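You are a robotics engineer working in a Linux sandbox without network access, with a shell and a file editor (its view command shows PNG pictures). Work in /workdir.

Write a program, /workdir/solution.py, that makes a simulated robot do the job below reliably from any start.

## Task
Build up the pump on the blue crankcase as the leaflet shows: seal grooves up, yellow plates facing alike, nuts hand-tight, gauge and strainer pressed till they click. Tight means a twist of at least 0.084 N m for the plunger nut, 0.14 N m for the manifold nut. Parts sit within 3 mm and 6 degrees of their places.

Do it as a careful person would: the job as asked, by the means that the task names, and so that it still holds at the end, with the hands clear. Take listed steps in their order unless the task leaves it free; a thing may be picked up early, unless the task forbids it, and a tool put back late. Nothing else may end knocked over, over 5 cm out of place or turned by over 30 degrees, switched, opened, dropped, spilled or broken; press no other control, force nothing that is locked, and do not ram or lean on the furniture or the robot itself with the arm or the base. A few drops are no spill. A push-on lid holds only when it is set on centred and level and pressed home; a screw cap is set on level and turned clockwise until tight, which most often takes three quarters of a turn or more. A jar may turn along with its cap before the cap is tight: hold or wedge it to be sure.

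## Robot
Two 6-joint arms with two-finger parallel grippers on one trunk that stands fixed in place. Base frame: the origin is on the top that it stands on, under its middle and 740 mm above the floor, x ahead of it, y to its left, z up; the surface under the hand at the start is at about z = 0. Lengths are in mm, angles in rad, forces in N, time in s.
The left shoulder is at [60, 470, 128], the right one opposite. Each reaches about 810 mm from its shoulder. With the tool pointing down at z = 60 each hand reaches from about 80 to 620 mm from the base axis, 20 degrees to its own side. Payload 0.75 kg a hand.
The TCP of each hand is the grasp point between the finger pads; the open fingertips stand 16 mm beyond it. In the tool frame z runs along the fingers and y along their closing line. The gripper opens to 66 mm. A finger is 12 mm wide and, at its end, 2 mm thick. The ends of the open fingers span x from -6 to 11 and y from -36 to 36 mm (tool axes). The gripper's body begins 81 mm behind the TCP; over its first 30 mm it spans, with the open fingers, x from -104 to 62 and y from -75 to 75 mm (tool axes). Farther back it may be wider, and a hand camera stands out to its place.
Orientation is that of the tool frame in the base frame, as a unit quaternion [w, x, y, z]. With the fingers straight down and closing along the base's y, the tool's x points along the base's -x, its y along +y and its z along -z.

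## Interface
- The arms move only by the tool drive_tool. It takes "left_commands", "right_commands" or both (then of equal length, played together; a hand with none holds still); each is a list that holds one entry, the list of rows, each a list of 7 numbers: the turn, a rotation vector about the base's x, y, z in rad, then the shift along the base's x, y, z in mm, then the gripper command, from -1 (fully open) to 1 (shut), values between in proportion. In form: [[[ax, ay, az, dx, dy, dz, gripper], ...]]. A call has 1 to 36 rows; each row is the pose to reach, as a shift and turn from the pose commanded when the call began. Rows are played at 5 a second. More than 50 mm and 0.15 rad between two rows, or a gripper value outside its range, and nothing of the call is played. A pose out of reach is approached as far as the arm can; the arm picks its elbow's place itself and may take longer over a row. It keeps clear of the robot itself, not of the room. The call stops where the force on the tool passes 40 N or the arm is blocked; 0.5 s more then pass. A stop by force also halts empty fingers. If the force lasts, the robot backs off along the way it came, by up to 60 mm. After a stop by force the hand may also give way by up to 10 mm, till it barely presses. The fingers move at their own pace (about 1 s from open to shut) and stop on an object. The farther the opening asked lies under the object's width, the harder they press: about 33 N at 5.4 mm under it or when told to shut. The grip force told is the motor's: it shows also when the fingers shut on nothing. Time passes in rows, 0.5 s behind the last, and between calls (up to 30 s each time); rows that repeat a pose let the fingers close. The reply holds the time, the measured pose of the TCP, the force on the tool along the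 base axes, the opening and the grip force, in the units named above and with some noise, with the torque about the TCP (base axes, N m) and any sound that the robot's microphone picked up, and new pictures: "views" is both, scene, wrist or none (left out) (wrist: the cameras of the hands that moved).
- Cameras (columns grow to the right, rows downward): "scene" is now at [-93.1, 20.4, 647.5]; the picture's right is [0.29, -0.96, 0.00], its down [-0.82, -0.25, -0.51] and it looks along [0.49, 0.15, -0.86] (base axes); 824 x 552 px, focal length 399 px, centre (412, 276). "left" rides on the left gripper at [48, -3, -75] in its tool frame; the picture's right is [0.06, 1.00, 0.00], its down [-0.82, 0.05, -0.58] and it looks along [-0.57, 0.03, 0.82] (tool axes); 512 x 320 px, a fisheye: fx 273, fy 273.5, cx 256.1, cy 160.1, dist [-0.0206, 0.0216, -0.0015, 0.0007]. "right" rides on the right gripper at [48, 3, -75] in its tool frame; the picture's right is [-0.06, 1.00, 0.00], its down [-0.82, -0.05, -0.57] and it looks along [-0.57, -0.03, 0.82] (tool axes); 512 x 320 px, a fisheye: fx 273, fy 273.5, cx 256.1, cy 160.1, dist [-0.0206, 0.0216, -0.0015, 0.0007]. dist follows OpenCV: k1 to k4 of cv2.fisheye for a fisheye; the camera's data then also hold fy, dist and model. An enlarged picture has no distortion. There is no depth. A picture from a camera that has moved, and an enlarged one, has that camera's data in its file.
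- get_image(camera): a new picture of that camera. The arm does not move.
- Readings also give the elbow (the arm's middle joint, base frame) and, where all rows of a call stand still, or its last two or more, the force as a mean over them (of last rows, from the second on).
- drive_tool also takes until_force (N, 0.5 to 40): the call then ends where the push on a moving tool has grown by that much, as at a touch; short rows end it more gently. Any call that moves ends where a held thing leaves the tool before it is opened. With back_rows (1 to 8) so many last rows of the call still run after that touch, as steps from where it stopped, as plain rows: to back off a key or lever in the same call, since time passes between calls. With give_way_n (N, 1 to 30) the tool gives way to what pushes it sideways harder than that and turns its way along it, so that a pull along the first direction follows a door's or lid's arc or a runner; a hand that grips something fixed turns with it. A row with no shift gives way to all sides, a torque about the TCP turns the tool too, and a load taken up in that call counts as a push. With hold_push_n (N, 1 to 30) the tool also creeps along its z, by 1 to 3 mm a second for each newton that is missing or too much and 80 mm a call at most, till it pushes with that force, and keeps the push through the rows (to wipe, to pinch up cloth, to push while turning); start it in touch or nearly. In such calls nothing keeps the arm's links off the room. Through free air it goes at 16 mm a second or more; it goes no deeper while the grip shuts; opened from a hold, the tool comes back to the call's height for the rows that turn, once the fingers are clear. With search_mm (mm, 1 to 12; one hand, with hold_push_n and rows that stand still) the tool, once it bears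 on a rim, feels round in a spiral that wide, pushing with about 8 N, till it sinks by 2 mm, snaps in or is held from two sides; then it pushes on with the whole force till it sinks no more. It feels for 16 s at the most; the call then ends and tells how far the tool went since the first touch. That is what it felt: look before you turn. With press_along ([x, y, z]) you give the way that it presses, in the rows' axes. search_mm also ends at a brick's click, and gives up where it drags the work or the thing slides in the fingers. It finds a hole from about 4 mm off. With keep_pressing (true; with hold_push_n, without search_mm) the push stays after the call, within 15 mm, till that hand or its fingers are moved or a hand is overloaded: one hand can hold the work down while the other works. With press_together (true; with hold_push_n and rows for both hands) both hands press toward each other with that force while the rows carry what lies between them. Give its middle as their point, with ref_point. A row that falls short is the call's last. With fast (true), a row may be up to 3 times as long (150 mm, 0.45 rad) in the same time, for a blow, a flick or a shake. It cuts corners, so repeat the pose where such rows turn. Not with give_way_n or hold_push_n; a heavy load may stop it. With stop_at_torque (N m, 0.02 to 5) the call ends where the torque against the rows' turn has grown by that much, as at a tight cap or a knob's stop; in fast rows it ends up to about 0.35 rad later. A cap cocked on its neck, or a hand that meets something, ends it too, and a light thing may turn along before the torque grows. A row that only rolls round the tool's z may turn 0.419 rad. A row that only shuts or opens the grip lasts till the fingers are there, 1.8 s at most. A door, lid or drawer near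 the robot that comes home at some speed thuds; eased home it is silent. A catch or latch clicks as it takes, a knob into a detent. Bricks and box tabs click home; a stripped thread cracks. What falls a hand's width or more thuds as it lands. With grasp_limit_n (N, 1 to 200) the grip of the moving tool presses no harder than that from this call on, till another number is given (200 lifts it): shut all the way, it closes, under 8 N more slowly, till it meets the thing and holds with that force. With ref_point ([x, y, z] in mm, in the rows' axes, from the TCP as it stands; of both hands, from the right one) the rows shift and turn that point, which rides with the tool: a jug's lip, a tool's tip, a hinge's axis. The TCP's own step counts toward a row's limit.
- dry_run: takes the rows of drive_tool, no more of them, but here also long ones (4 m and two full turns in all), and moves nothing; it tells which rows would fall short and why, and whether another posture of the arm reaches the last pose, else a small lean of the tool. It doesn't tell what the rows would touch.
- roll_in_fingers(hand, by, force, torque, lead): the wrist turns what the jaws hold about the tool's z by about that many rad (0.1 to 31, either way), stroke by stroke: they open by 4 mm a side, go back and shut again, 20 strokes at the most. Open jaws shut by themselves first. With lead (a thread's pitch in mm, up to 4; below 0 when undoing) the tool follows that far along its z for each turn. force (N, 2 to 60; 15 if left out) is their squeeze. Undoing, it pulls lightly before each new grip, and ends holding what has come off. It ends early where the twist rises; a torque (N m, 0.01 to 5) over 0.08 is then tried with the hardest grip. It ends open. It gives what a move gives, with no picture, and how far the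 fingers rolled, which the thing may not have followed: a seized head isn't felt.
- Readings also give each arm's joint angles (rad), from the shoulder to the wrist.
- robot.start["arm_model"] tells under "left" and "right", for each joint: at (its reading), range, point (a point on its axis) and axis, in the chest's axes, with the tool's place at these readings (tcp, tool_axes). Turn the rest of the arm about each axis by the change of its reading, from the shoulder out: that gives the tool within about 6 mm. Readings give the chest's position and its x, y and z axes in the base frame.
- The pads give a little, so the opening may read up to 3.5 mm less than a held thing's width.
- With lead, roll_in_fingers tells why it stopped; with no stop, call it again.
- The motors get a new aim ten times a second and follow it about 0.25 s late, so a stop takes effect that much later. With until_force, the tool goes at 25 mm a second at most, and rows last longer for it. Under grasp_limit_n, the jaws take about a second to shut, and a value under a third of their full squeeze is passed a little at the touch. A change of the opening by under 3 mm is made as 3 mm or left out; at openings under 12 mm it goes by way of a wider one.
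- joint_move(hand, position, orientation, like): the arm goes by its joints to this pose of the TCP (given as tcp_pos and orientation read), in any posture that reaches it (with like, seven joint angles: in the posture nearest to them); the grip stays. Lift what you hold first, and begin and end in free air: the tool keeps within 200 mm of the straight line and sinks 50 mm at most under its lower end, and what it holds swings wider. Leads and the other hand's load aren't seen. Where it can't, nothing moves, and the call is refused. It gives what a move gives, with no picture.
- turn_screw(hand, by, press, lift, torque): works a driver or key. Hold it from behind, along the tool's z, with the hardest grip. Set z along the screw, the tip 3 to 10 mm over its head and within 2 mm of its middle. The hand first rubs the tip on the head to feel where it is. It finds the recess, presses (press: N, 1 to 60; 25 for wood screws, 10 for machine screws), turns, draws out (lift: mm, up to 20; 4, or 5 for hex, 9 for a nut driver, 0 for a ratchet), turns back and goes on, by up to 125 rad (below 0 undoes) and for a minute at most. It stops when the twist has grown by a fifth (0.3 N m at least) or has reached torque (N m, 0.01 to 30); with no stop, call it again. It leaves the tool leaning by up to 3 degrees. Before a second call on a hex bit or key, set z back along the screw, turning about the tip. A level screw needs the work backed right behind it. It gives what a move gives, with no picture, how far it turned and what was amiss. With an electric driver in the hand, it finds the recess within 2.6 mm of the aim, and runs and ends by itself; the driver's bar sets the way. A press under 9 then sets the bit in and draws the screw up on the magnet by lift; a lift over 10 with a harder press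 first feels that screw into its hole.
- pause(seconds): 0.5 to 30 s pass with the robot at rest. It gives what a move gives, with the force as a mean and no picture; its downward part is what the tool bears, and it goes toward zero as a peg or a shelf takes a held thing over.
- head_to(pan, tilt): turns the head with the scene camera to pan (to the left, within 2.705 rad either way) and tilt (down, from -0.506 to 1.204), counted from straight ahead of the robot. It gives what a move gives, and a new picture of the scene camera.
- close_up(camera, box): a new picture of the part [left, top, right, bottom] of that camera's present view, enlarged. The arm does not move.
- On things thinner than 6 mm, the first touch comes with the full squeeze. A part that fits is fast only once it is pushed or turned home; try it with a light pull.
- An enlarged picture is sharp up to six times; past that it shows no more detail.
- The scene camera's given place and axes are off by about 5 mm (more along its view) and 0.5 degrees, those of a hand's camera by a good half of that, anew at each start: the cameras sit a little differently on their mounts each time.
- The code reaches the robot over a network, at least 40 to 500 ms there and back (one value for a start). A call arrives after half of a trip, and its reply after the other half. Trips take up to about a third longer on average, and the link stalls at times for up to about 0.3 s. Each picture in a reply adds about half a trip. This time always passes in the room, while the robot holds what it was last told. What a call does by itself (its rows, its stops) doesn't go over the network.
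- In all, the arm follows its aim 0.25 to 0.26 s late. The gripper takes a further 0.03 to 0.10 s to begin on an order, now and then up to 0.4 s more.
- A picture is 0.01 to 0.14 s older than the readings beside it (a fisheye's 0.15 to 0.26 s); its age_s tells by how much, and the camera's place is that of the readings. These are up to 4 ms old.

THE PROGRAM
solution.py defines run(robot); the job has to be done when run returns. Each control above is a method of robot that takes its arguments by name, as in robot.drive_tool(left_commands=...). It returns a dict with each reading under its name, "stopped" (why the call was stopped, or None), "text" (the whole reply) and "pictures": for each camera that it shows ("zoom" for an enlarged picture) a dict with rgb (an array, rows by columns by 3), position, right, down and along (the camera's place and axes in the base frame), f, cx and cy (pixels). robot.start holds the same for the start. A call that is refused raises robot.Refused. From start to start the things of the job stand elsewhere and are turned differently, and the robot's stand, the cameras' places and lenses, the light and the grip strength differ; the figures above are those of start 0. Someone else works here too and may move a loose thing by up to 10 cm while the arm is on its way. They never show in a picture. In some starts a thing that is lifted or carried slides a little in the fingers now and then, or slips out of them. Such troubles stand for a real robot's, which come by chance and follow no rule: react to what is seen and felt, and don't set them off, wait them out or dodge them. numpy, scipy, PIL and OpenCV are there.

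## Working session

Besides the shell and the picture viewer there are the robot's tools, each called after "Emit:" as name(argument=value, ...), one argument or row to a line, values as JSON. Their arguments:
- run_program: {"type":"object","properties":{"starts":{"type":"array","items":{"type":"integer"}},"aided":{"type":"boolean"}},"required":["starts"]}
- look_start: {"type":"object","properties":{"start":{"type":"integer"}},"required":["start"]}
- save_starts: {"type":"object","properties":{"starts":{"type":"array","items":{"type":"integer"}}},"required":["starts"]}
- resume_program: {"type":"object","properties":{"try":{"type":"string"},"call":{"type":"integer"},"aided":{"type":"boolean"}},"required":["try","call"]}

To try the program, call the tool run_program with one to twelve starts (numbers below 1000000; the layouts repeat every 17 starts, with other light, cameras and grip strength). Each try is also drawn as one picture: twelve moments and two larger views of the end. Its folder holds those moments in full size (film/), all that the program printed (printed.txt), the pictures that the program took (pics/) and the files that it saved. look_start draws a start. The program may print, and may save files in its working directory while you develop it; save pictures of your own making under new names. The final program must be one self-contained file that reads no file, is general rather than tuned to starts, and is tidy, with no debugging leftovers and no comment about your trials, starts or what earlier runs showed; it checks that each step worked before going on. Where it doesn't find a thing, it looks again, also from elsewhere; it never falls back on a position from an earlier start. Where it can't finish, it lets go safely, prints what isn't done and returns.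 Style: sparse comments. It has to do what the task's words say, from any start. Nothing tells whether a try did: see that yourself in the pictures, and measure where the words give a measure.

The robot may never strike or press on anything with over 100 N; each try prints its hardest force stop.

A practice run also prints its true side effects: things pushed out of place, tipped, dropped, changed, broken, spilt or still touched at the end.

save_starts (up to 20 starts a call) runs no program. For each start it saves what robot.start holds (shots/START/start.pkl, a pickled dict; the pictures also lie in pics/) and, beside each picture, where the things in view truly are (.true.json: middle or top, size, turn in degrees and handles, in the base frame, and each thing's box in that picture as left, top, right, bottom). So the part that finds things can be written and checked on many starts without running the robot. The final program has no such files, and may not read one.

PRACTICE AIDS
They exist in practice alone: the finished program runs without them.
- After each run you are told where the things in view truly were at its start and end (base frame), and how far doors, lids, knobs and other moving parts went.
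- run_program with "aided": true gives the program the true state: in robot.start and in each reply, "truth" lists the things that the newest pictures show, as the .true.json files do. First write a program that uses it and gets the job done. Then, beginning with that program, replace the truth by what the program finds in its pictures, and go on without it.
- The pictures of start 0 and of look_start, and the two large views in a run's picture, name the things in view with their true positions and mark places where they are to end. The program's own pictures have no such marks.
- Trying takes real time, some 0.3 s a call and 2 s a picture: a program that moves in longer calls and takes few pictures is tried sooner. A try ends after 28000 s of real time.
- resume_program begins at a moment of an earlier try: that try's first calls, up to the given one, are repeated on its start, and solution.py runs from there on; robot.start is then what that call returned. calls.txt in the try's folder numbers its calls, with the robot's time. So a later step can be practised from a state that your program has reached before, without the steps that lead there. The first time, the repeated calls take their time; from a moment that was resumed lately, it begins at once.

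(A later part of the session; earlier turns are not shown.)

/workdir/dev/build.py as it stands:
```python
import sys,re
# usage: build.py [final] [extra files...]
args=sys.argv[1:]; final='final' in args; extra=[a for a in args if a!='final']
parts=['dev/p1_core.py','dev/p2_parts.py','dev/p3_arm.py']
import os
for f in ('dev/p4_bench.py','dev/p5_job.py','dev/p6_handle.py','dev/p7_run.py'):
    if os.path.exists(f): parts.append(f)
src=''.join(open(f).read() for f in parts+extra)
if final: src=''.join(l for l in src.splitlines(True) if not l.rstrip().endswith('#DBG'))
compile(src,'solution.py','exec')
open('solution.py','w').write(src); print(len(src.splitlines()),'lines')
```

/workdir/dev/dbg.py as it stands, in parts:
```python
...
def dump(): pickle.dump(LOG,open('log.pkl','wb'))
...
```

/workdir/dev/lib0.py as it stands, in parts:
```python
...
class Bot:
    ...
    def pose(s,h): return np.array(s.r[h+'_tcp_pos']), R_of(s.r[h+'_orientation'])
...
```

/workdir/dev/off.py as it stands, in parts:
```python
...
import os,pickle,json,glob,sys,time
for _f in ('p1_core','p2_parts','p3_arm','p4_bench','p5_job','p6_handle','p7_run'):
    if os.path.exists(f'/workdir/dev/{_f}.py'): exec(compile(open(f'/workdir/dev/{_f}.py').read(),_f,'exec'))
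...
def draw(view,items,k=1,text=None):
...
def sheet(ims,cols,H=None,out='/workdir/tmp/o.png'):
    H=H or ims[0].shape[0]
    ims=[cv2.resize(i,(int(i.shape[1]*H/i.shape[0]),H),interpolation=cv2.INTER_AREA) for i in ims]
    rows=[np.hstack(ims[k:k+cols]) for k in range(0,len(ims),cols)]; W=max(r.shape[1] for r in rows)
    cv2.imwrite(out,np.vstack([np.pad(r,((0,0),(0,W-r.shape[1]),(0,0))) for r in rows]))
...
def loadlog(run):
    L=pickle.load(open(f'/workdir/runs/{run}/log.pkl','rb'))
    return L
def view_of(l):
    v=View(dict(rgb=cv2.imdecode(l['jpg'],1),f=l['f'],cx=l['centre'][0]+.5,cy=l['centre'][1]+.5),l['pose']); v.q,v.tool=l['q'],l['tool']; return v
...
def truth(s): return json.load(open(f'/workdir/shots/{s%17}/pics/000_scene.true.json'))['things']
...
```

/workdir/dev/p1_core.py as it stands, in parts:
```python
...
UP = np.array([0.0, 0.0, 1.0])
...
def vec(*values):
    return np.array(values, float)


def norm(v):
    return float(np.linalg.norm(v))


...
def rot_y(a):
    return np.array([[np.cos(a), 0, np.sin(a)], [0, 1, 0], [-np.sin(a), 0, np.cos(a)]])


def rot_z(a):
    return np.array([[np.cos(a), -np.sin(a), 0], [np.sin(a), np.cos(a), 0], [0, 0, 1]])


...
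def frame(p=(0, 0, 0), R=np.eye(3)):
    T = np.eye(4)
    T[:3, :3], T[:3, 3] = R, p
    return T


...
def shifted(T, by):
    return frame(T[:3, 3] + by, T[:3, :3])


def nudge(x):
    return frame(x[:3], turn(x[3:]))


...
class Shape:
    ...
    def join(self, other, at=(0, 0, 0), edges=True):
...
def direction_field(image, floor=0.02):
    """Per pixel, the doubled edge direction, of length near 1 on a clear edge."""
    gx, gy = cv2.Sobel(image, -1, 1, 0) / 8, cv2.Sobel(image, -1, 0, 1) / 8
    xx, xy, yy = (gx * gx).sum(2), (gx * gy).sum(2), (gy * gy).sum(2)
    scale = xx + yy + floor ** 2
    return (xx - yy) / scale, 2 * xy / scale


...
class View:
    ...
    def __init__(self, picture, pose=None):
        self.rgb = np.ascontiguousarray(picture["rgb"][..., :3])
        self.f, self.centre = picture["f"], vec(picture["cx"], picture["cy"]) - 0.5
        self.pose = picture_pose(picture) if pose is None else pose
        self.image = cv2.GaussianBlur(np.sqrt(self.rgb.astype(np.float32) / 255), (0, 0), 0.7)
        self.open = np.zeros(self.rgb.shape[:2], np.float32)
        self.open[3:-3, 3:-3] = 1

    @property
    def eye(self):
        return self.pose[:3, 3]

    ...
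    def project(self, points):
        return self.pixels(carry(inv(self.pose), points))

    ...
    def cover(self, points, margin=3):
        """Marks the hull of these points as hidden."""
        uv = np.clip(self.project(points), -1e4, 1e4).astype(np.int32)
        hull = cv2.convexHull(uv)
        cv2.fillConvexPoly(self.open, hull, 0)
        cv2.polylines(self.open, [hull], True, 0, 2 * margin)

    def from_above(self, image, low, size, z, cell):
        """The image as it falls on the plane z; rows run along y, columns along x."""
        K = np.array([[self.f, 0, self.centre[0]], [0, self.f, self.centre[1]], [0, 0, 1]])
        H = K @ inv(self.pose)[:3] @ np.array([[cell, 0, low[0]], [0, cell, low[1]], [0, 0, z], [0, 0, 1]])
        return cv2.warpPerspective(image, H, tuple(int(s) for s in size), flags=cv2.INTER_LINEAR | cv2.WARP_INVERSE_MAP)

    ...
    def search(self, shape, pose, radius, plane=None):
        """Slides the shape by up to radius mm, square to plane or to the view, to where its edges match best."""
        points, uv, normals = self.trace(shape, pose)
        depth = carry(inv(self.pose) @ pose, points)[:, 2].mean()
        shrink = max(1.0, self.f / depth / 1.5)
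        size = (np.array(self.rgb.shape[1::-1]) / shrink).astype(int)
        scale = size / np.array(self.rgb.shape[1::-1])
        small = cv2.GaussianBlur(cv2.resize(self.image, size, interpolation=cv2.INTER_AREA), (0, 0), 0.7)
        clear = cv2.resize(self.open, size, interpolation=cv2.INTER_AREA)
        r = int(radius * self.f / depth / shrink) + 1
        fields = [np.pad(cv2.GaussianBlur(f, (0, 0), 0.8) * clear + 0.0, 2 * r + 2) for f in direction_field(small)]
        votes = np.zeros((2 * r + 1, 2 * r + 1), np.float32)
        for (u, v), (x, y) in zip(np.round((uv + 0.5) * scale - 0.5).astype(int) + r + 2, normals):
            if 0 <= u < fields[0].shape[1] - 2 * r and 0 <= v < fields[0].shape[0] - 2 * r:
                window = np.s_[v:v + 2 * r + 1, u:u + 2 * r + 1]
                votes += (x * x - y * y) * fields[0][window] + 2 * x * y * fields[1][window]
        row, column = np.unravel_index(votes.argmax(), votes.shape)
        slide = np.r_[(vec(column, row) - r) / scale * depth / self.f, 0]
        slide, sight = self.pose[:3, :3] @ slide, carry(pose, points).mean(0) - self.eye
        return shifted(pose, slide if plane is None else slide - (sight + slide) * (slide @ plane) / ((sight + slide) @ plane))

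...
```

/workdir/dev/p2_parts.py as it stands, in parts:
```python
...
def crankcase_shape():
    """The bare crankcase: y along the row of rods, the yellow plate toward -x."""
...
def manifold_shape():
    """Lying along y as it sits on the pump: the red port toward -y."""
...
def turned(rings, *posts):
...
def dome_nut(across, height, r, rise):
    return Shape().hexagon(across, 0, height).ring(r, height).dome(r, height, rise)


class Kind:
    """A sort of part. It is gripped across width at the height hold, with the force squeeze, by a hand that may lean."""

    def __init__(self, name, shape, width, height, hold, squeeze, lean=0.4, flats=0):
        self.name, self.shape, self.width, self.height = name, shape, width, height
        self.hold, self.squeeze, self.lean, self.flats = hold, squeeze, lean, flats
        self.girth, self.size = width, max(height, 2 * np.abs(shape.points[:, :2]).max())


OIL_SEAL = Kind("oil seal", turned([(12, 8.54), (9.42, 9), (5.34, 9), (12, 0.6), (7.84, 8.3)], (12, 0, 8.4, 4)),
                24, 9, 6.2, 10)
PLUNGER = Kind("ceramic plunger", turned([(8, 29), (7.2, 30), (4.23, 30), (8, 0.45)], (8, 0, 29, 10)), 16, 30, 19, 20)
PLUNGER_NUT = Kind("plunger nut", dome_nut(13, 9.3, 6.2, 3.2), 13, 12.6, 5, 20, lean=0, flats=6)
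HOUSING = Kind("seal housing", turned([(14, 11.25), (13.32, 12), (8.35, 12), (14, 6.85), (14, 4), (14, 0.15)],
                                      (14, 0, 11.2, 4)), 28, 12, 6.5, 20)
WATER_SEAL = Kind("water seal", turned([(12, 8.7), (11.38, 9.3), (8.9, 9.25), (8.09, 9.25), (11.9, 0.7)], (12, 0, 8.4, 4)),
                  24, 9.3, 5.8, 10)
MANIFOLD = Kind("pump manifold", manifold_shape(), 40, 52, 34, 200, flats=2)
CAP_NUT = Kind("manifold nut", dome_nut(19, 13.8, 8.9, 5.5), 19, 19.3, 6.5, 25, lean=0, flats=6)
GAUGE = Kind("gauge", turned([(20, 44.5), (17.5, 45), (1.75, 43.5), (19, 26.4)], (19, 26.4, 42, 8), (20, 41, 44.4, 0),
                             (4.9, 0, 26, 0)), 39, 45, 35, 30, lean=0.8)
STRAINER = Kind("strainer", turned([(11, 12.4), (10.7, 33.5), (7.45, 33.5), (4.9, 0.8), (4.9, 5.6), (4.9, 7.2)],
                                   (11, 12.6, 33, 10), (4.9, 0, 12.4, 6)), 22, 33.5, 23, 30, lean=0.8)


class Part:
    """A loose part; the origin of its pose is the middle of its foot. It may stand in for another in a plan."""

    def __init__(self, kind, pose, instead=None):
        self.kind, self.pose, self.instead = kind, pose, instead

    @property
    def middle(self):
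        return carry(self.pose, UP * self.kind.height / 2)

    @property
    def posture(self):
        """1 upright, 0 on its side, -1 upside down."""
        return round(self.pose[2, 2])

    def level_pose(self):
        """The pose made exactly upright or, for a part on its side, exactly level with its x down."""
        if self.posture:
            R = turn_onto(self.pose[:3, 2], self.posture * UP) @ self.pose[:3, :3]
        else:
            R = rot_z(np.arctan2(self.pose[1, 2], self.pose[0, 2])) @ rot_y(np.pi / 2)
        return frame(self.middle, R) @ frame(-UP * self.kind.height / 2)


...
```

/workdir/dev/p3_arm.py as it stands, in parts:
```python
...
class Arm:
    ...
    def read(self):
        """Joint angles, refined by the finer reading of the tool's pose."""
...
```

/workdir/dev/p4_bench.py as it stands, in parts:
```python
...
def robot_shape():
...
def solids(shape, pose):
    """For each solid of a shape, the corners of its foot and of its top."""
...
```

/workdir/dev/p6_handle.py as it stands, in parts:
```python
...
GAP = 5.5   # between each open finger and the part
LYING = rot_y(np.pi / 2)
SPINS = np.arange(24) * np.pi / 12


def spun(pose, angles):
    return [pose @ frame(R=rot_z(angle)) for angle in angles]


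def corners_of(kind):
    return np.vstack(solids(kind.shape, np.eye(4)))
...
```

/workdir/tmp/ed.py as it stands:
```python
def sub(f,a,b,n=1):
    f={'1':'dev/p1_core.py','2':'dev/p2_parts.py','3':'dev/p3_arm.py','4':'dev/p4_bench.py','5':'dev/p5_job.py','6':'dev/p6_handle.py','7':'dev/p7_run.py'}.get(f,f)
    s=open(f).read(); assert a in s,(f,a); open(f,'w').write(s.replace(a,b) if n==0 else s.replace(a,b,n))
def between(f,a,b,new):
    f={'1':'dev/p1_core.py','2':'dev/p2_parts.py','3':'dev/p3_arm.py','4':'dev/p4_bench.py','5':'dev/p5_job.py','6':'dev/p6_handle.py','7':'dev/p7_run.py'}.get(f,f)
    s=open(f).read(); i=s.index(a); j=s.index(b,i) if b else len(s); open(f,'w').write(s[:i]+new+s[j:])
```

```bash
cd /workdir; grep -v "settled\|   lower" runs/030_start0/say.txt | cut -c1-170
```

```text
plunger nut -42.0 left 16.0 lean 0.0 t 450.3 cpu 1.839
  see plunger nut [483.24 205.63   0.61] moved [ 0.62 -4.07  0.61] 0.617
  see plunger nut [483.12 205.38   1.43] moved [-0.12 -0.25  0.82] 0.713
  shut 12.3 18.2 [1.   0.41 0.77] 476.7
  held [ 0.76  0.03 17.81] change [0.11 0.04 1.21 0.1  0.04 0.2 ] 0.528 12.3
  held [ 0.64  0.03 18.05] change [ 0.11 -0.01 -0.24 -0.01  0.33 -0.02] 0.695 12.3
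  pump [-0.29 -0.04  0.03  0.02 -0.05  0.03] 0.992
  peck (0, 0) 0.29 490.5
  stroke 0 8 0.667 0 12.3 0.16 [-0.42 -0.33  0.53] 499.2 [([108.0, 126.0], 136.0, 0, [120.0, 132.0])]
  stroke 1 8 1.333 0 12.3 0.17 [-0.21 -0.32  0.21] 517.5 [([108.0, 125.0], -104.0, 0, [119.0, 131.0])]
  stroke 2 8 1.917 1 14.0 0.13 [-1.65 -0.75  1.45] 533.2 [([108.0, 124.0], 66.0, 0, [118.0, 131.0])]
  stroke 3 4 2.25 0 12.3 0.16 [-0.48 -0.07  0.11] 547.6 [([108.0, 124.0], -42.0, 0, [118.0, 130.0])]
  stroke 4 8 2.917 0 12.3 0.15 [ 0.22 -0.44  1.9 ] 567.1 [([108.0, 123.0], 78.0, 0, [117.0, 129.0])]
  stroke 5 8 3.583 0 12.3 0.16 [-2.95 -0.03  0.81] 586.5 [([108.0, 122.0], -101.0, 0, [116.0, 129.0])]
  stroke 6 8 4.25 0 12.3 0.16 [-1.96 -0.18  2.06] 603.4 [([108.0, 122.0], 20.0, 0, [115.0, 128.0])]
  STOPPED 365 drive_tool stopped in row 8 (left hand): the arm was blocked (hand on something outside); the commanded pose is now the measured one
  TEXT 366 drive_tool ['left hand out of reach, approached as far as the arm can: row 14 (row 14: joint 6 at its end (1 is at the shoulder); short by 2.0 mm and 0.07 rad)
  stroke 7 8 4.917 0 12.3 0.14 [-0.22 -0.28 -0.01] 626.6 [([108.0, 122.0], 81.0, 0, [116.0, 128.0])]
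  stroke 8 8 5.5 1 14.0 0.14 [ 0.55 -0.02  0.97] 645.1 [([108.0, 121.0], -94.0, 0, [115.0, 128.0])]
  STOPPED 385 drive_tool stopped in row 6 (left hand): the arm was blocked (hand on something outside); the commanded pose is now the measured one
  STOPPED 386 drive_tool stopped in row 4 (left hand): the arm was blocked (hand on something outside); the commanded pose is now the measured one
  stroke 9 4 5.833 0 12.0 0.18 [ 5.36 -0.99  0.99] 659.0 [([108.0, 121.0], -159.0, 0, [115.0, 127.0])]
  STOPPED 394 drive_tool stopped in row 8 (left hand): the arm was blocked (hand on something outside); the commanded pose is now the measured one
  TEXT 395 drive_tool ['left hand out of reach, approached as far as the arm can: row 15 (row 15: joint 6 at its end (1 is at the shoulder); short by 2.0 mm and 0.175 rad
  stroke 10 8 6.5 0 12.3 0.21 [ 4.22 -1.21  0.31] 685.7 [([108.0, 121.0], -159.0, 0, [115.0, 127.0])]
  stroke 11 8 6.583 1 14.0 0.13 [-1.79 -0.53  1.77] 699.2 [([108.0, 120.0], 18.0, 0, [114.0, 127.0])]
  stroke 12 8 7.25 0 12.3 0.16 [-0.59 -0.5   0.07] 718.5 [([108.0, 120.0], 141.0, 0, [113.0, 126.0])]
  stroke 13 8 7.5 1 13.7 0.19 [ 0.38 -0.22  1.11] 734.0 [([108.0, 119.0], 28.0, 0, [113.0, 125.0])]
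  stroke 14 8 7.583 2 14.0 0.15 [-1.41 -0.34  0.54] 745.7 [([108.0, 119.0], 28.0, 0, [113.0, 125.0])]
  seated [-0.35 -0.45  0.6 ] 0.837
CHECKPOINT nuts call 454 t 748.7
seal housing -42.0 left 16.6 lean 0.0 t 748.7 cpu 2.887
  see seal housing [ 81.55 145.12  -0.73] moved [-0.82  2.23 -0.73] 0.821
  see seal housing [ 88.62 149.43  -0.73] moved [ 7.07  4.31 -0.  ] 0.0
LOST the seal housing is not where it was
REFOUND [119.5  215.34   0.  ]
seal housing -42.0 left 16.6 lean 0.0 t 782.2 cpu 2.295
  see seal housing [119.75 217.64  -0.42] moved [ 0.25  2.3  -0.42] 0.811
  see seal housing [119.77 217.67  -0.88] moved [ 0.01  0.03 -0.46] 0.81
  shut 26.3 18.9 [ 0.76 -0.38 -0.38] 803.5
  held [ 4.17 -0.03 19.64] change [ 0.13 -0.03  0.54 -0.63 -0.24  0.  ] 0.854 26.3
  held [ 4.21 -0.07 19.79] change [-0.05 -0.04 -0.15 -0.12  0.14  0.  ] 0.926 26.3
  pump [-0.28 -0.03  0.    0.02  0.08  0.05] 0.98
  peck (0, 0) -0.212 826.1
  home -0.045 26.3 834.4
  seated [0.11 0.08 0.99] 0.787
seal housing 0.0 left 15.697 lean 0.0 t 837.9 cpu 1.64
  see seal housing [437.09 111.76   0.29] moved [-1.66 -3.4   0.29] 0.854
  see seal housing [437.22 111.72   0.19] moved [ 0.13 -0.04 -0.1 ] 0.926
  shut 26.6 17.6 [-0.78  1.24 -1.07] 862.1
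  held [ 2.26  0.14 20.33] change [ 0.6   0.14 -0.17 -0.13 -0.13 -0.  ] 0.878 26.6
  held [ 2.19  0.13 20.41] change [ 0.06 -0.01 -0.07 -0.   -0.02  0.  ] 0.965 26.6
  pump [-0.17 -0.    0.11 -0.02  0.15  0.02] 0.99
  peck (0, 0) -1.817 888.6
  home -0.722 26.6 896.1
  seated [ 0.35 -0.13  2.07] 0.672
RELAY seal housing right 17.6 [165. -15.   0.] lean 0.0 cpu 2.502
  see seal housing [ 301.65 -175.94    0.26] moved [-4.55 -2.47  0.26] 0.84
  see seal housing [ 302.12 -175.85    0.45] moved [0.48 0.08 0.19] 0.714
  shut 26.6 17.6 [-0.18  0.24 -0.86] 924.3
  held [ 3.29 -0.01 20.52] change [ 0.31 -0.01 -0.26  0.24 -0.49 -0.  ] 0.896 26.6
  held [ 3.32  0.   20.52] change [-0.04  0.01 -0.    0.11  0.18 -0.  ] 0.869 26.6
  down [166.07 -14.52  -1.17] target [165. -15.   0.]
  see seal housing [166.54 -14.04  -1.39] moved [ 0.47  0.48 -0.22] 0.545
seal housing 42.0 left 16.6 lean 0.0 t 943.4 cpu 0.955
  see seal housing [166.12 -13.41  -0.48] moved [-0.42  0.63  0.91] 0.906
  see seal housing [165.9  -13.46  -0.51] moved [-0.22 -0.05 -0.03] 0.896
  shut 26.6 19.4 [-0.31  0.68 -0.35] 971.3
  held [ 3.72  0.04 20.33] change [ 0.27  0.04 -0.22 -0.09 -0.07  0.  ] 0.841 26.6
  held [ 3.72  0.04 20.31] change [ 0.   -0.01  0.02 -0.04  0.02  0.  ] 0.939 26.6
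  pump [-0.02 -0.16 -0.05  0.05  0.14  0.03] 0.995
  peck (0, 0) 0.236 993.0
  home -2.002 26.6 1002.3
  seated [ 1.01 -0.03  1.22] 0.78
CHECKPOINT housings call 604 t 1005.9
water seal -42.0 left 16.2 lean 0.0 t 1005.9 cpu 3.157
  see water seal [188.35  36.83   0.83] moved [-3.32  0.65  0.83] 0.872
  see water seal [187.52  36.59   0.5 ] moved [-0.82 -0.25 -0.33] 0.789
  shut 14.6 9.1 [ 0.74 -1.3   0.3 ] 1027.5
LOST the water seal is not in the hand
water seal -42.0 left 11.831 lean 0.4 t 1036.6 cpu 2.877
  see water seal [328.52 -43.38   1.11] moved [-2.02 -8.22  1.11] 0.418
LOST the water seal is not where it was
REFOUND [330.54 -35.16   0.  ]
water seal -42.0 left 11.4 lean 0.4 t 1058.4 cpu 2.826
  see water seal [328.87 -42.01   1.34] moved [-1.67 -6.85  1.34] 0.398
LOST the water seal is not where it was
REFOUND [330.54 -35.16   0.  ]
water seal -42.0 left 11.4 lean 0.4 t 1077.5 cpu 2.56
  see water seal [329.63 -42.88   0.76] moved [-0.91 -7.72  0.76] 0.375
LOST the water seal is not where it was
REFOUND [330.54 -35.16   0.  ]
water seal -42.0 left 11.2 lean 0.4 t 1096.2 cpu 4.547
  see water seal [329.23 -43.18   0.91] moved [-1.31 -8.02  0.91] 0.231
LOST the water seal is not where it was
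  TEXT 638 drive_tool ['left hand out of reach, approached as far as the arm can: row 12 (row 12: the arm is stretched; short by 5.0 mm and 0.0 rad)']
REFOUND [330.54 -35.16   0.  ]
```

```bash
cd /workdir
cat > tmp/a.py <<'E'
exec(open('/workdir/dev/off.py').read())
L=loadlog('012_start3'); print([(l['tag'],l.get('arm')) for l in L])
T=[view_of(l) for l in L if l['tag']=='tile']
sheet([draw(v,[]) for v in T],3,370)
E
python tmp/a.py; sed -n 1,52p dev/x1.py | grep -n "tile\|behind" 
```

```text
[('wide', None), ('tile', None), ('tile', None), ('tile', None), ('tile', None), ('tile', None), ('tile', None), ('tile', None), ('tile', None), ('tile', None), ('cal', 'left'), ('cal', 'left'), ('cal', 'left'), ('cal', 'left'), ('cal', 'left'), ('cal', 'left'), ('cal', 'left'), ('cal', 'left'), ('fingers', 'left'), ('behind', 'left'), ('cal', 'right'), ('cal', 'right'), ('cal', 'right'), ('cal', 'right'), ('cal', 'right'), ('cal', 'right'), ('cal', 'right'), ('cal', 'right'), ('fingers', 'right'), ('behind', 'right')]
38:        for y in ys: keep('tile',bench.zoom(vec(x,y0+y,0),1.9))
50:                    arm.move(T,rest=2,width=WIDEST); keep('behind',arm.look(P,115),arm=arm.name,width=arm.width); break
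```

View /workdir/tmp/o.png

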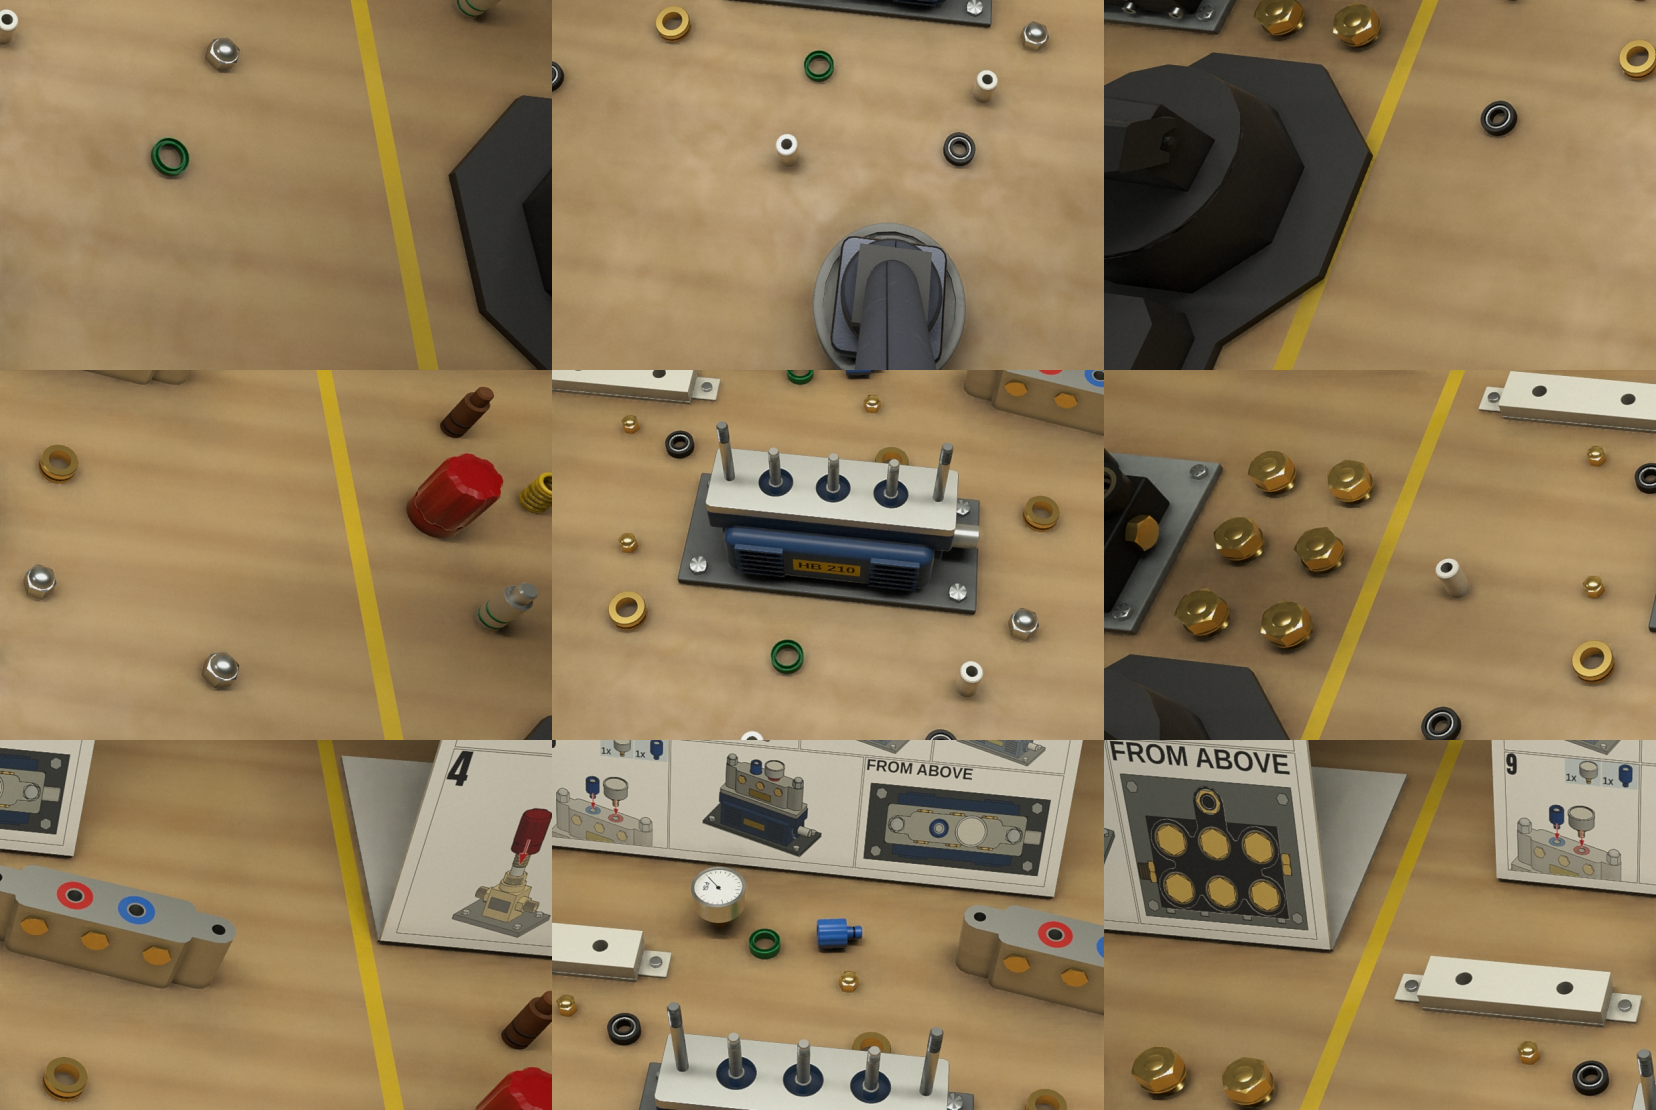

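```bash
cd /workdir; python - <<'E'
exec(open('tmp/ed.py').read())
between('1','''        shrink = max(1.0, self.f / depth / 1.5)''','''        votes = np.zeros(''','''        shrink = 1.25 ** max(0, round(np.log(self.f / depth / 1.5) / np.log(1.25)))
        size = (np.array(self.rgb.shape[1::-1]) / shrink).astype(int)
        scale = size / np.array(self.rgb.shape[1::-1])
        r = int(radius * self.f / depth / shrink) + 1
        if shrink not in self.fields:
            small = cv2.GaussianBlur(cv2.resize(self.image, size, interpolation=cv2.INTER_AREA), (0, 0), 0.7)
            clear = cv2.resize(self.open, size, interpolation=cv2.INTER_AREA)
            self.fields[shrink] = [cv2.GaussianBlur(field, (0, 0), 0.8) * clear for field in direction_field(small)]
        fields = [cv2.copyMakeBorder(field, *[2 * r + 2] * 4, cv2.BORDER_CONSTANT) for field in self.fields[shrink]]
''')
sub('1','''        self.open[3:-3, 3:-3] = 1
''','''        self.open[3:-3, 3:-3] = 1
        self.fields = {}
''')
sub('1','''        cv2.polylines(self.open, [hull], True, 0, 2 * margin)
''','''        cv2.polylines(self.open, [hull], True, 0, 2 * margin)
        self.fields = {}
''')
open('dev/p4b_spot.py','w').write('''

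# ---------------------------------------------------------------- finding parts

LYING = rot_y(np.pi / 2)


def colour_mask(tints, colour):
    red, yellow, bright = np.moveaxis(tints, -1, 0)
    if colour == "green":
        return (red < -0.2) & (yellow > -0.33)
    if colour == "black":
        return (bright < -0.36) & (red > -0.22) & (red < 0.03) & (yellow < 0) & (yellow > -0.4)
    if colour == "white":
        return (yellow < -0.075) & (yellow > -0.33) & (bright > -0.12)
    if colour == "steel":
        return (yellow < -0.06) & (yellow > -0.36) & (red > -0.2)
    if colour == "brass":
        return ((yellow > 0.06) & (red < 0.12)) | (bright > 0.2)
    if colour == "blue":
        return (yellow < -0.38) & (red < -0.14)
    return red > 0.2


def spots(view, mask, z, radius, least):
    """The places at the height z where a disc of this radius holds most of the mask, and the ring round it least."""
    low, cell = vec(-120, -700), 2.0
    flat = view.from_above((mask * view.open).astype(np.float32), low, (420, 720), z, cell)
    reach = np.hypot(*np.mgrid[-20:21, -20:21]) * cell
    disc, ring = reach <= radius, (reach > radius + 4) & (reach < radius + 10)
    merit = cv2.filter2D(flat, -1, (disc / disc.sum() - ring / ring.sum()).astype(np.float32))
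    merit = cv2.GaussianBlur(merit, (0, 0), 1)
    rows, columns = np.nonzero((merit > least) & (merit == cv2.dilate(merit, np.ones((11, 11)))))
    order = np.argsort(-merit[rows, columns])
    return [np.r_[low + cell * vec(columns[k], rows[k]), z] for k in order]


def colour_shares(view, mask, part):
    """How much of the part's outline is in view, and how much of it and of a band round it the mask covers."""
    inside = np.zeros(mask.shape, np.uint8)
    for corners in solids(part.kind.shape, part.pose):
        cv2.fillConvexPoly(inside, cv2.convexHull(np.clip(view.project(corners), -1e4, 1e4).astype(np.int32)), 1)
    x, y, width, height = cv2.boundingRect(inside)
    scale = view.f / norm(part.middle - view.eye)
    pad = int(6 * scale)
    window = np.s_[max(0, y - pad):y + height + pad, max(0, x - pad):x + width + pad]
    away = cv2.distanceTransform(1 - inside[window], cv2.DIST_L2, 3) / scale
    seen, mask = view.open[window] > 0, mask[window]
    body, band = (away == 0) & seen, (away > 2) & (away < 6) & seen
    whole = sum(cv2.contourArea(cv2.convexHull(view.project(c).astype(np.float32))) for c in solids(part.kind.shape, part.pose)[:1])
    return min(1, body.sum() / max(whole, (away == 0).sum(), 1)), (mask & body).sum() / max(1, body.sum()), (mask & band).sum() / max(1, band.sum())


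def lying_poses(kind, spot, count=12):
    centred = frame(UP * kind.girth / 2, LYING) @ frame(-UP * kind.height / 2)
    return [frame(spot * (1, 1, 0), rot_z(2 * np.pi * k / count)) @ centred for k in range(count)]


def table_spread(pose):
    up = np.abs(pose[2, :3])
    return np.r_[3 - 2.2 * up, 0.003 + 0.2 * up]


def spot_parts(view, kind, tints, posture, wanted):
    """Parts of this kind that the picture may show at wanted places, each with its merit."""
    mask, found = colour_mask(tints, kind.colour), []
    if kind is MANIFOLD:
        reds, blues = (spots(view, colour_mask(tints, colour), 52, 12, 0.25) for colour in ("red", "blue"))
        guesses = [[frame((a + b) / 2 * (1, 1, 0), rot_z(np.arctan2(a[0] - b[0], b[1] - a[1])))]
                   for a in reds for b in blues if abs(norm(a - b) - 42) < 7]
    elif posture:
        top = kind.height * (0.7 if kind.flats else 0.95)
        guesses = [spun(frame(spot * (1, 1, 0)), (0, 0.35, 0.7) if kind.flats else (0,))
                   for spot in spots(view, mask, top, kind.girth / 2, 0.13)]
    else:
        guesses = [lying_poses(kind, spot) for spot in spots(view, mask, 0.7 * kind.girth, 0.45 * kind.size, 0.13)]
    for poses in [poses for poses in guesses if wanted(poses[0][:3, 3])][:12]:
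        fits = [view.fit(kind.shape, view.search(kind.shape, pose, 7, UP), table_spread(pose), reaches=(4, 3, 2)) for pose in poses]
        fit = max(fits, key=lambda fit: fit.count)
        part = Part(kind, fit.pose)
        part.stats = (fit.share, *colour_shares(view, mask, part))
        found.append(part)
    return found
''')
sub('6',"LYING = rot_y(np.pi / 2)\n","")
sub('6','''def spun(pose, angles):
    return [pose @ frame(R=rot_z(angle)) for angle in angles]


''','')
sub('1','''def nudge(x):''','''def spun(pose, angles):
    return [pose @ frame(R=rot_z(angle)) for angle in angles]


def nudge(x):''')
sub('dev/build.py',"'dev/p4_bench.py',","'dev/p4_bench.py','dev/p4b_spot.py',")
sub('dev/off.py',"'p4_bench',","'p4_bench','p4b_spot',")
sub('tmp/ed.py',"'5':","'4b':'dev/p4b_spot.py','8':'dev/p8_main.py','5':",0)
between('2','class Kind:','class Part:','''class Kind:
    """A sort of part. It is gripped across width at the height hold, with the force squeeze, by a hand that may lean."""

    def __init__(self, name, colour, shape, width, height, hold, squeeze, lean=0.4, flats=0):
        self.name, self.colour, self.shape, self.width, self.height = name, colour, shape, width, height
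        self.hold, self.squeeze, self.lean, self.flats = hold, squeeze, lean, flats
        self.girth, self.size = width, max(height, 2 * np.abs(shape.points[:, :2]).max())


OIL_SEAL = Kind("oil seal", "black", turned([(12, 8.54), (9.42, 9), (5.34, 9), (12, 0.6), (7.84, 8.3)], (12, 0, 8.4, 4)),
                24, 9, 6.2, 10)
PLUNGER = Kind("ceramic plunger", "white", turned([(8, 29), (7.2, 30), (4.23, 30), (8, 0.45)], (8, 0, 29, 10)), 16, 30, 19, 20)
PLUNGER_NUT = Kind("plunger nut", "brass", dome_nut(13, 9.3, 6.2, 3.2), 13, 12.6, 5, 20, lean=0, flats=6)
HOUSING = Kind("seal housing", "brass",
               turned([(14, 11.25), (13.32, 12), (8.35, 12), (14, 6.85), (14, 4), (14, 0.15)], (14, 0, 11.2, 4)), 28, 12, 6.5, 20)
WATER_SEAL = Kind("water seal", "green",
                  turned([(12, 8.7), (11.38, 9.3), (8.9, 9.25), (8.09, 9.25), (11.9, 0.7)], (12, 0, 8.4, 4)), 24, 9.3, 5.8, 10)
MANIFOLD = Kind("pump manifold", "steel", manifold_shape(), 40, 52, 34, 200, flats=2)
CAP_NUT = Kind("manifold nut", "steel", dome_nut(19, 13.8, 8.9, 5.5), 19, 19.3, 6.5, 25, lean=0, flats=6)
GAUGE = Kind("gauge", "white", turned([(20, 44.5), (17.5, 45), (1.75, 43.5), (19, 26.4)], (19, 26.4, 42, 8), (20, 41, 44.4, 0),
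                                      (4.9, 0, 26, 0)), 39, 45, 35, 30, lean=0.8)
STRAINER = Kind("strainer", "blue", turned([(11, 12.4), (10.7, 33.5), (7.45, 33.5), (4.9, 0.8), (4.9, 5.6), (4.9, 7.2)],
                                           (11, 12.6, 33, 10), (4.9, 0, 12.4, 6)), 22, 33.5, 23, 30, lean=0.8)
KINDS = (OIL_SEAL, PLUNGER, PLUNGER_NUT, HOUSING, WATER_SEAL, MANIFOLD, CAP_NUT, GAUGE, STRAINER)


''')
E
cat > tmp/d1.py <<'E'
exec(open('/workdir/dev/off.py').read())
out=[]
for s in map(int,sys.argv[1:]):
    L=loadlog(f'012_start{s}'); pump=shifted(L[0]['pump'],0*UP); t0=time.time(); tr=truth(s)
    for i,l in enumerate(L):
        if l['tag'] not in('tile','behind'): continue
        v=view_of(l); v.pose=shifted(v.pose,2*UP)
        for sh,po in ((robot_shape(),frame()),(crankcase_shape(),pump)):
            if l['tag']=='tile' or po is pump:
                for c in solids(sh,po): v.cover(c,1)
        tints=v.tints()
        for k in KINDS:
            for p in spot_parts(v,k,tints,k is not STRAINER,lambda p: -60<p[0]<640 and abs(p[1]-pump[1,3]+30)<480):
                m=p.middle; d=[(norm(np.array(t['centre'][:2])-m[:2]),t['name']) for t in tr]; d,n=min(d)
                out.append((s,i,k.name,m,p.stats,n if d<22 else '',p.pose))
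    print(s,time.time()-t0)
pickle.dump(out,open(f'/workdir/tmp/det_{sys.argv[1]}.pkl','wb'))
E
export OMP_NUM_THREADS=1; python tmp/d1.py 0 1 2 3 4 & python tmp/d1.py 5 6 7 8; wait
cat > tmp/d2.py <<'E'
exec(open('/workdir/dev/off.py').read())
D=pickle.load(open('/workdir/tmp/det_0.pkl','rb'))+pickle.load(open('/workdir/tmp/det_5.pkl','rb'))
for k in KINDS:
    T=np.array([d[4] for d in D if d[2]==k.name and d[5]==k.name and d[4][1]>.8]); F=np.array([d[4] for d in D if d[2]==k.name and d[5]!=k.name])
    print(k.name,len(T),len(F))
    if len(T): print('  true pct0,5,50,100',np.percentile(T,[0,5,50,100],axis=0).T[[0,2,3]].round(2).tolist())
    F=sorted([d for d in D if d[2]==k.name and d[5]!=k.name],key=lambda d:-d[4][0]*d[4][1])
    print('  other',[(d[0],d[5][:6],*np.round(d[4],2).tolist()) for d in F[:4]])
E
python tmp/d2.py
```

```text
5 32.57129502296448
6 32.96344208717346
7 34.60450315475464
8 30.04965329170227
0 29.617753505706787
1 35.70543074607849
2 32.63400411605835
3 30.827497720718384
4 26.29245400428772
oil seal 52 497
  true pct0,5,50,100 [[0.85, 0.9, 0.96, 1.0], [0.26, 0.31, 0.44, 0.71], [0.0, 0.0, 0.0, 0.0]]
  other [(1, '', 0.65, 1.0, 0.54, 0.28), (3, '', 0.62, 1.0, 0.76, 0.56), (4, '', 0.58, 1.0, 0.15, 0.34), (6, '', 0.58, 1.0, 0.25, 0.11)]
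ceramic plunger 58 754
  true pct0,5,50,100 [[0.24, 0.7, 0.8, 0.93], [0.17, 0.23, 0.34, 0.66], [0.0, 0.0, 0.0, 0.1]]
  other [(8, '', 0.81, 1.0, 0.48, 0.01), (5, '', 0.8, 1.0, 0.63, 0.05), (5, 'oil se', 0.74, 1.0, 0.15, 0.0), (7, 'seal h', 0.67, 1.0, 0.15, 0.07)]
plunger nut 72 1037
  true pct0,5,50,100 [[0.25, 0.54, 0.87, 0.96], [0.31, 0.61, 0.85, 0.94], [0.0, 0.0, 0.0, 0.45]]
  other [(3, '', 0.91, 1.0, 0.73, 0.71), (6, '', 0.89, 1.0, 0.02, 0.17), (8, 'water ', 0.83, 1.0, 0.36, 0.74), (8, 'water ', 0.82, 1.0, 0.57, 0.64)]
seal housing 56 938
  true pct0,5,50,100 [[0.38, 0.77, 0.91, 0.98], [0.66, 0.69, 0.8, 0.88], [0.0, 0.0, 0.0, 0.02]]
  other [(1, '', 0.73, 1.0, 0.75, 0.55), (4, '', 0.72, 1.0, 0.77, 0.43), (4, '', 0.71, 1.0, 0.75, 0.24), (3, '', 0.7, 1.0, 0.73, 0.34)]
water seal 71 67
  true pct0,5,50,100 [[0.8, 0.82, 0.91, 0.99], [0.53, 0.55, 0.66, 0.76], [0.0, 0.0, 0.0, 0.0]]
  other [(1, '', 0.67, 1.0, 0.08, 0.0), (6, '', 0.53, 1.0, 0.04, 0.01), (2, '', 0.38, 1.0, 0.08, 0.02), (1, '', 0.38, 1.0, 0.1, 0.03)]
pump manifold 14 0
  true pct0,5,50,100 [[0.82, 0.9, 0.97, 1.0], [0.39, 0.4, 0.46, 0.66], [0.0, 0.0, 0.0, 0.2]]
  other []
manifold nut 0 874
  other [(0, '', 0.93, 1.0, 0.41, 0.0), (0, '', 0.92, 1.0, 0.56, 0.0), (4, '', 0.91, 1.0, 0.41, 0.0), (0, '', 0.91, 1.0, 0.57, 0.0)]
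gauge 0 685
  other [(1, '', 0.92, 1.0, 0.75, 0.0), (3, '', 0.9, 1.0, 0.86, 0.0), (7, '', 0.9, 1.0, 0.93, 0.0), (6, '', 0.89, 1.0, 0.84, 0.0)]
strainer 0 53
  other [(3, '', 0.95, 1.0, 0.52, 0.0), (0, '', 0.93, 1.0, 0.65, 0.0), (3, '', 0.92, 1.0, 0.57, 0.0), (2, '', 0.92, 1.0, 0.59, 0.0)]
```

```bash
cd /workdir; python - <<'E'
exec(open('tmp/ed.py').read())
between('4b','def colour_shares(','def lying_poses(','''def colour_shares(view, mask, part):
    """How much of the part's outline is in view, and how much of it and of a band round it the mask covers."""
    scale = view.f / norm(part.middle - view.eye)
    hulls = [cv2.convexHull(np.clip(view.project(corners), -2000, 3000).astype(np.int32))
             for corners in solids(part.kind.shape, part.pose)]
    low, high = np.vstack(hulls).min((0, 1)) - int(6 * scale), np.vstack(hulls).max((0, 1)) + int(6 * scale)
    outside = np.ones((high - low)[::-1], np.uint8)
    for hull in hulls:
        cv2.fillConvexPoly(outside, hull - low, 0)
    away = cv2.distanceTransform(outside, cv2.DIST_L2, 3) / scale
    seen, mask = (cv2.warpAffine(layer, np.c_[np.eye(2), -low], outside.shape[::-1]) > 0 for layer in (view.open, mask))
    body, band = (away == 0) & seen, (away > 2) & (away < 6) & seen
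    return body.sum() / (away == 0).sum(), (mask & body).sum() / max(1, body.sum()), (mask & band).sum() / max(1, band.sum())


def likeness(view, mask, part, share):
    """From 0 to 1, how well the part's edges and colour match the picture."""
    seen, tinge, halo = colour_shares(view, mask, part)
    part.stats = (share, seen, tinge, halo)  #DBG
    return share - 0.9 * halo - 2 * max(0, LEAST_TINGE[part.kind.colour] - tinge) - 0.6 * max(0, 0.9 - seen)


''')
between('4b','''    for poses in [poses for''',None,'''    for poses in [poses for poses in guesses if wanted(poses[0][:3, 3])][:12]:
        fits = [view.fit(kind.shape, view.search(kind.shape, pose, 7, UP), table_spread(pose), reaches=(4, 3, 2)) for pose in poses]
        fit = max(fits, key=lambda fit: fit.count)
        part = Part(kind, fit.pose)
        part.merit = likeness(view, mask, part, fit.share)
        found.append(part)
    return found
''')
sub('4b','''LYING = rot_y(np.pi / 2)
''','''LYING = rot_y(np.pi / 2)
LEAST_TINGE = dict(black=0.25, white=0.2, brass=0.5, green=0.4, steel=0.33, blue=0.35)
''')
between('4b','def spots(','def colour_shares','''def spots(view, mask, z, radius, least):
    """The places at the height z where the mask fills a disc of this radius and leaves the ring round it free."""
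    low, cell = vec(-120, -700), 2.0
    flat = view.from_above(mask * view.open, low, (420, 720), z, cell)
    reach = np.hypot(*np.mgrid[-16:17, -16:17]) * cell
    inside, around = (cv2.filter2D(flat, -1, np.float32(area / area.sum()))
                      for area in (reach <= radius, (reach > radius + 4) & (reach < radius + 10)))
    merit = cv2.GaussianBlur(inside - 1.5 * around, (0, 0), 1)
    rows, columns = np.nonzero((merit > least) & (merit == cv2.dilate(merit, np.ones((11, 11)))))
    return [np.r_[low + cell * vec(columns[k], rows[k]), z] for k in np.argsort(-merit[rows, columns])]


''')
sub('4b','mask, found = colour_mask(tints, kind.colour), []','mask, found = np.float32(colour_mask(tints, kind.colour)), []')
sub('4b','spots(view, colour_mask(tints, colour), 52, 12, 0.25)','spots(view, np.float32(colour_mask(tints, colour)), 52, 12, 0.25)')
sub('4b','kind.girth / 2, 0.13)','kind.girth / 2, 0.6 * LEAST_TINGE[kind.colour] + 0.2 * (kind in (PLUNGER, GAUGE)))')
sub('4b','0.45 * kind.size, 0.13)','0.45 * kind.size, 0.15)')
sub('tmp/d1.py',"n if d<22 else '',p.pose)","n if d<22 else '',p.pose,p.merit)")
E
export OMP_NUM_THREADS=1; python tmp/d1.py 0 1 2 3 4 & python tmp/d1.py 5 6 7 8; wait
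cat > tmp/d2.py <<'E'
exec(open('/workdir/dev/off.py').read())
D=pickle.load(open('/workdir/tmp/det_0.pkl','rb'))+pickle.load(open('/workdir/tmp/det_5.pkl','rb'))
ims=[]
for s in range(9):
    L=loadlog(f'012_start{s}')
    acc=[]
    for d in sorted([d for d in D if d[0]==s and d[7]>.45],key=lambda d:-d[7]):
        if all(norm(d[3][:2]-a[3][:2])>19 for a in acc): acc.append(d)
    print(s,' | '.join(k.name.split()[-1][:4]+':'+' '.join('%.2f%s'%(a[7],'' if a[5]==k.name or k in KINDS[6:] else '?') for a in acc if a[2]==k.name) for k in KINDS))
    miss=[(t['name'],t['centre']) for t in truth(s) if not any(a[2]==t['name'] and norm(np.array(t['centre'][:2])-a[3][:2])<22 for a in acc)]
    if miss: print('    missed',miss)
    for k in KINDS:
        n={MANIFOLD:1,GAUGE:1,STRAINER:1,CAP_NUT:2}.get(k,3)
        for j,a in enumerate([a for a in acc if a[2]==k.name]):
            if (a[5]!=k.name and (j>=n or k not in KINDS[6:])) or a[7]<.7:
                v=view_of(L[a[1]]); v.pose=shifted(v.pose,2*UP); u=v.project(a[3]).astype(int); r=int(v.f*26/norm(a[3]-v.eye))
                im=np.pad(v.rgb[:,:,::-1],((r,r),(r,r),(0,0)))[max(0,u[1]):u[1]+2*r,max(0,u[0]):u[0]+2*r]
                im=cv2.resize(im,(110,110)); cv2.putText(im,'%d %s %.2f'%(s,k.name[:3]+k.name[-3:],a[7]),(2,10),0,.36,(255,255,0),1); ims.append(im)
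sheet(ims,12)
E
python tmp/d2.py
```

```text
5 31.438404083251953
6 29.974825143814087
7 31.238088369369507
8 32.01137089729309
0 32.5829439163208
1 29.82481551170349
2 28.566375970840454
3 32.03890252113342
4 27.87203025817871
0 seal:0.99 0.97 0.77 | plun:0.86 0.79 0.77 | nut:0.86 0.82 | hous:0.94 0.93 0.84 0.55? 0.47? | seal:0.99 0.94 0.56 | mani:0.99 | nut:0.93 0.85 | gaug:0.85 | stra:0.93
    missed [('plunger nut', [484.0, 466.0, 6.0])]
1 seal:0.98 0.97 0.95 | plun:0.93 | nut:0.89 0.88 0.75 0.55? 0.49? 0.46? | hous:0.94 0.93 0.88 0.59? 0.58? | seal:0.93 0.92 | mani:0.86 | nut:0.83 0.69 | gaug:0.92 | stra:0.90
    missed [('ceramic plunger', [204.0, -42.0, 15.0]), ('water seal', [154.0, -74.0, 5.0]), ('ceramic plunger', [148.0, 42.0, 15.0])]
2 seal:0.96 0.91 0.80 | plun:0.82 0.81 0.48? 0.48? | nut:0.89 0.88 0.84 | hous:0.91 0.88 0.88 0.61? 0.49? | seal:0.97 0.90 0.90 | mani:0.91 | nut:0.82 0.82 | gaug:0.81 | stra:0.92
    missed [('ceramic plunger', [114.0, -59.0, 15.0])]
3 seal:0.96 0.95 | plun:0.83 0.70 | nut:0.94 0.94 0.90 0.45? | hous:0.97 0.93 0.89 0.59? 0.48? 0.47? 0.45? | seal:0.99 0.82 0.82 | mani:0.97 | nut:0.90 0.87 0.68 0.61 0.52 | gaug:0.90 0.49 | stra:0.95
    missed [('ceramic plunger', [167.0, -60.0, 15.0]), ('oil seal', [119.0, -44.0, 4.0])]
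4 seal:1.00 0.99 0.96 | plun:0.90 0.78 0.59? 0.49? | nut:0.96 0.92 0.62 0.49? 0.47? | hous:0.95 0.90 0.59? 0.55? 0.51? 0.50? 0.49? | seal:0.94 0.92 0.87 | mani:0.98 | nut:0.91 0.90 0.57 0.47 | gaug:0.84 0.56 | stra:0.91
    missed [('seal housing', [160.0, -48.0, 6.0]), ('ceramic plunger', [177.0, 4.0, 15.0])]
5 seal:0.99 0.97 0.95 | plun:0.87 0.85 0.81 0.49? | nut:0.91 0.86 0.80 | hous:0.92 0.91 0.75 | seal:0.97 0.95 0.92 | mani: | nut:0.86 | gaug:0.71 | stra:0.73
    missed [('pump manifold', [50.0, 157.0, 26.0])]
6 seal:0.95 0.92 | plun:0.82 0.77 0.76 | nut:0.88 0.87 0.84 | hous:0.87 0.87 0.83 0.60? 0.57? | seal:0.95 0.90 | mani:0.96 | nut:0.86 0.75 0.71 | gaug:0.89 | stra:0.90
    missed [('oil seal', [155.0, 30.0, 4.0]), ('water seal', [172.0, -55.0, 5.0])]
7 seal:0.99 0.99 0.98 | plun:0.92 0.88 0.76 | nut:0.91 0.88 0.64 0.51? | hous:0.97 0.95 0.89 0.55? 0.46? | seal:0.97 0.96 0.94 | mani:1.00 | nut:0.88 0.83 | gaug:0.90 | stra:0.95
8 seal:0.98 0.98 0.98 | plun:0.89 0.87 0.80 0.49? | nut:0.94 0.85 0.46? 0.46? | hous:0.77 0.59? 0.49? 0.48? | seal:0.97 0.94 0.92 | mani:1.00 | nut:0.87 0.81 0.63 0.61 | gaug:0.84 | stra:0.61
    missed [('seal housing', [64.0, -60.0, 6.0]), ('seal housing', [174.0, 18.0, 6.0]), ('plunger nut', [306.0, 358.0, 6.0])]
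```

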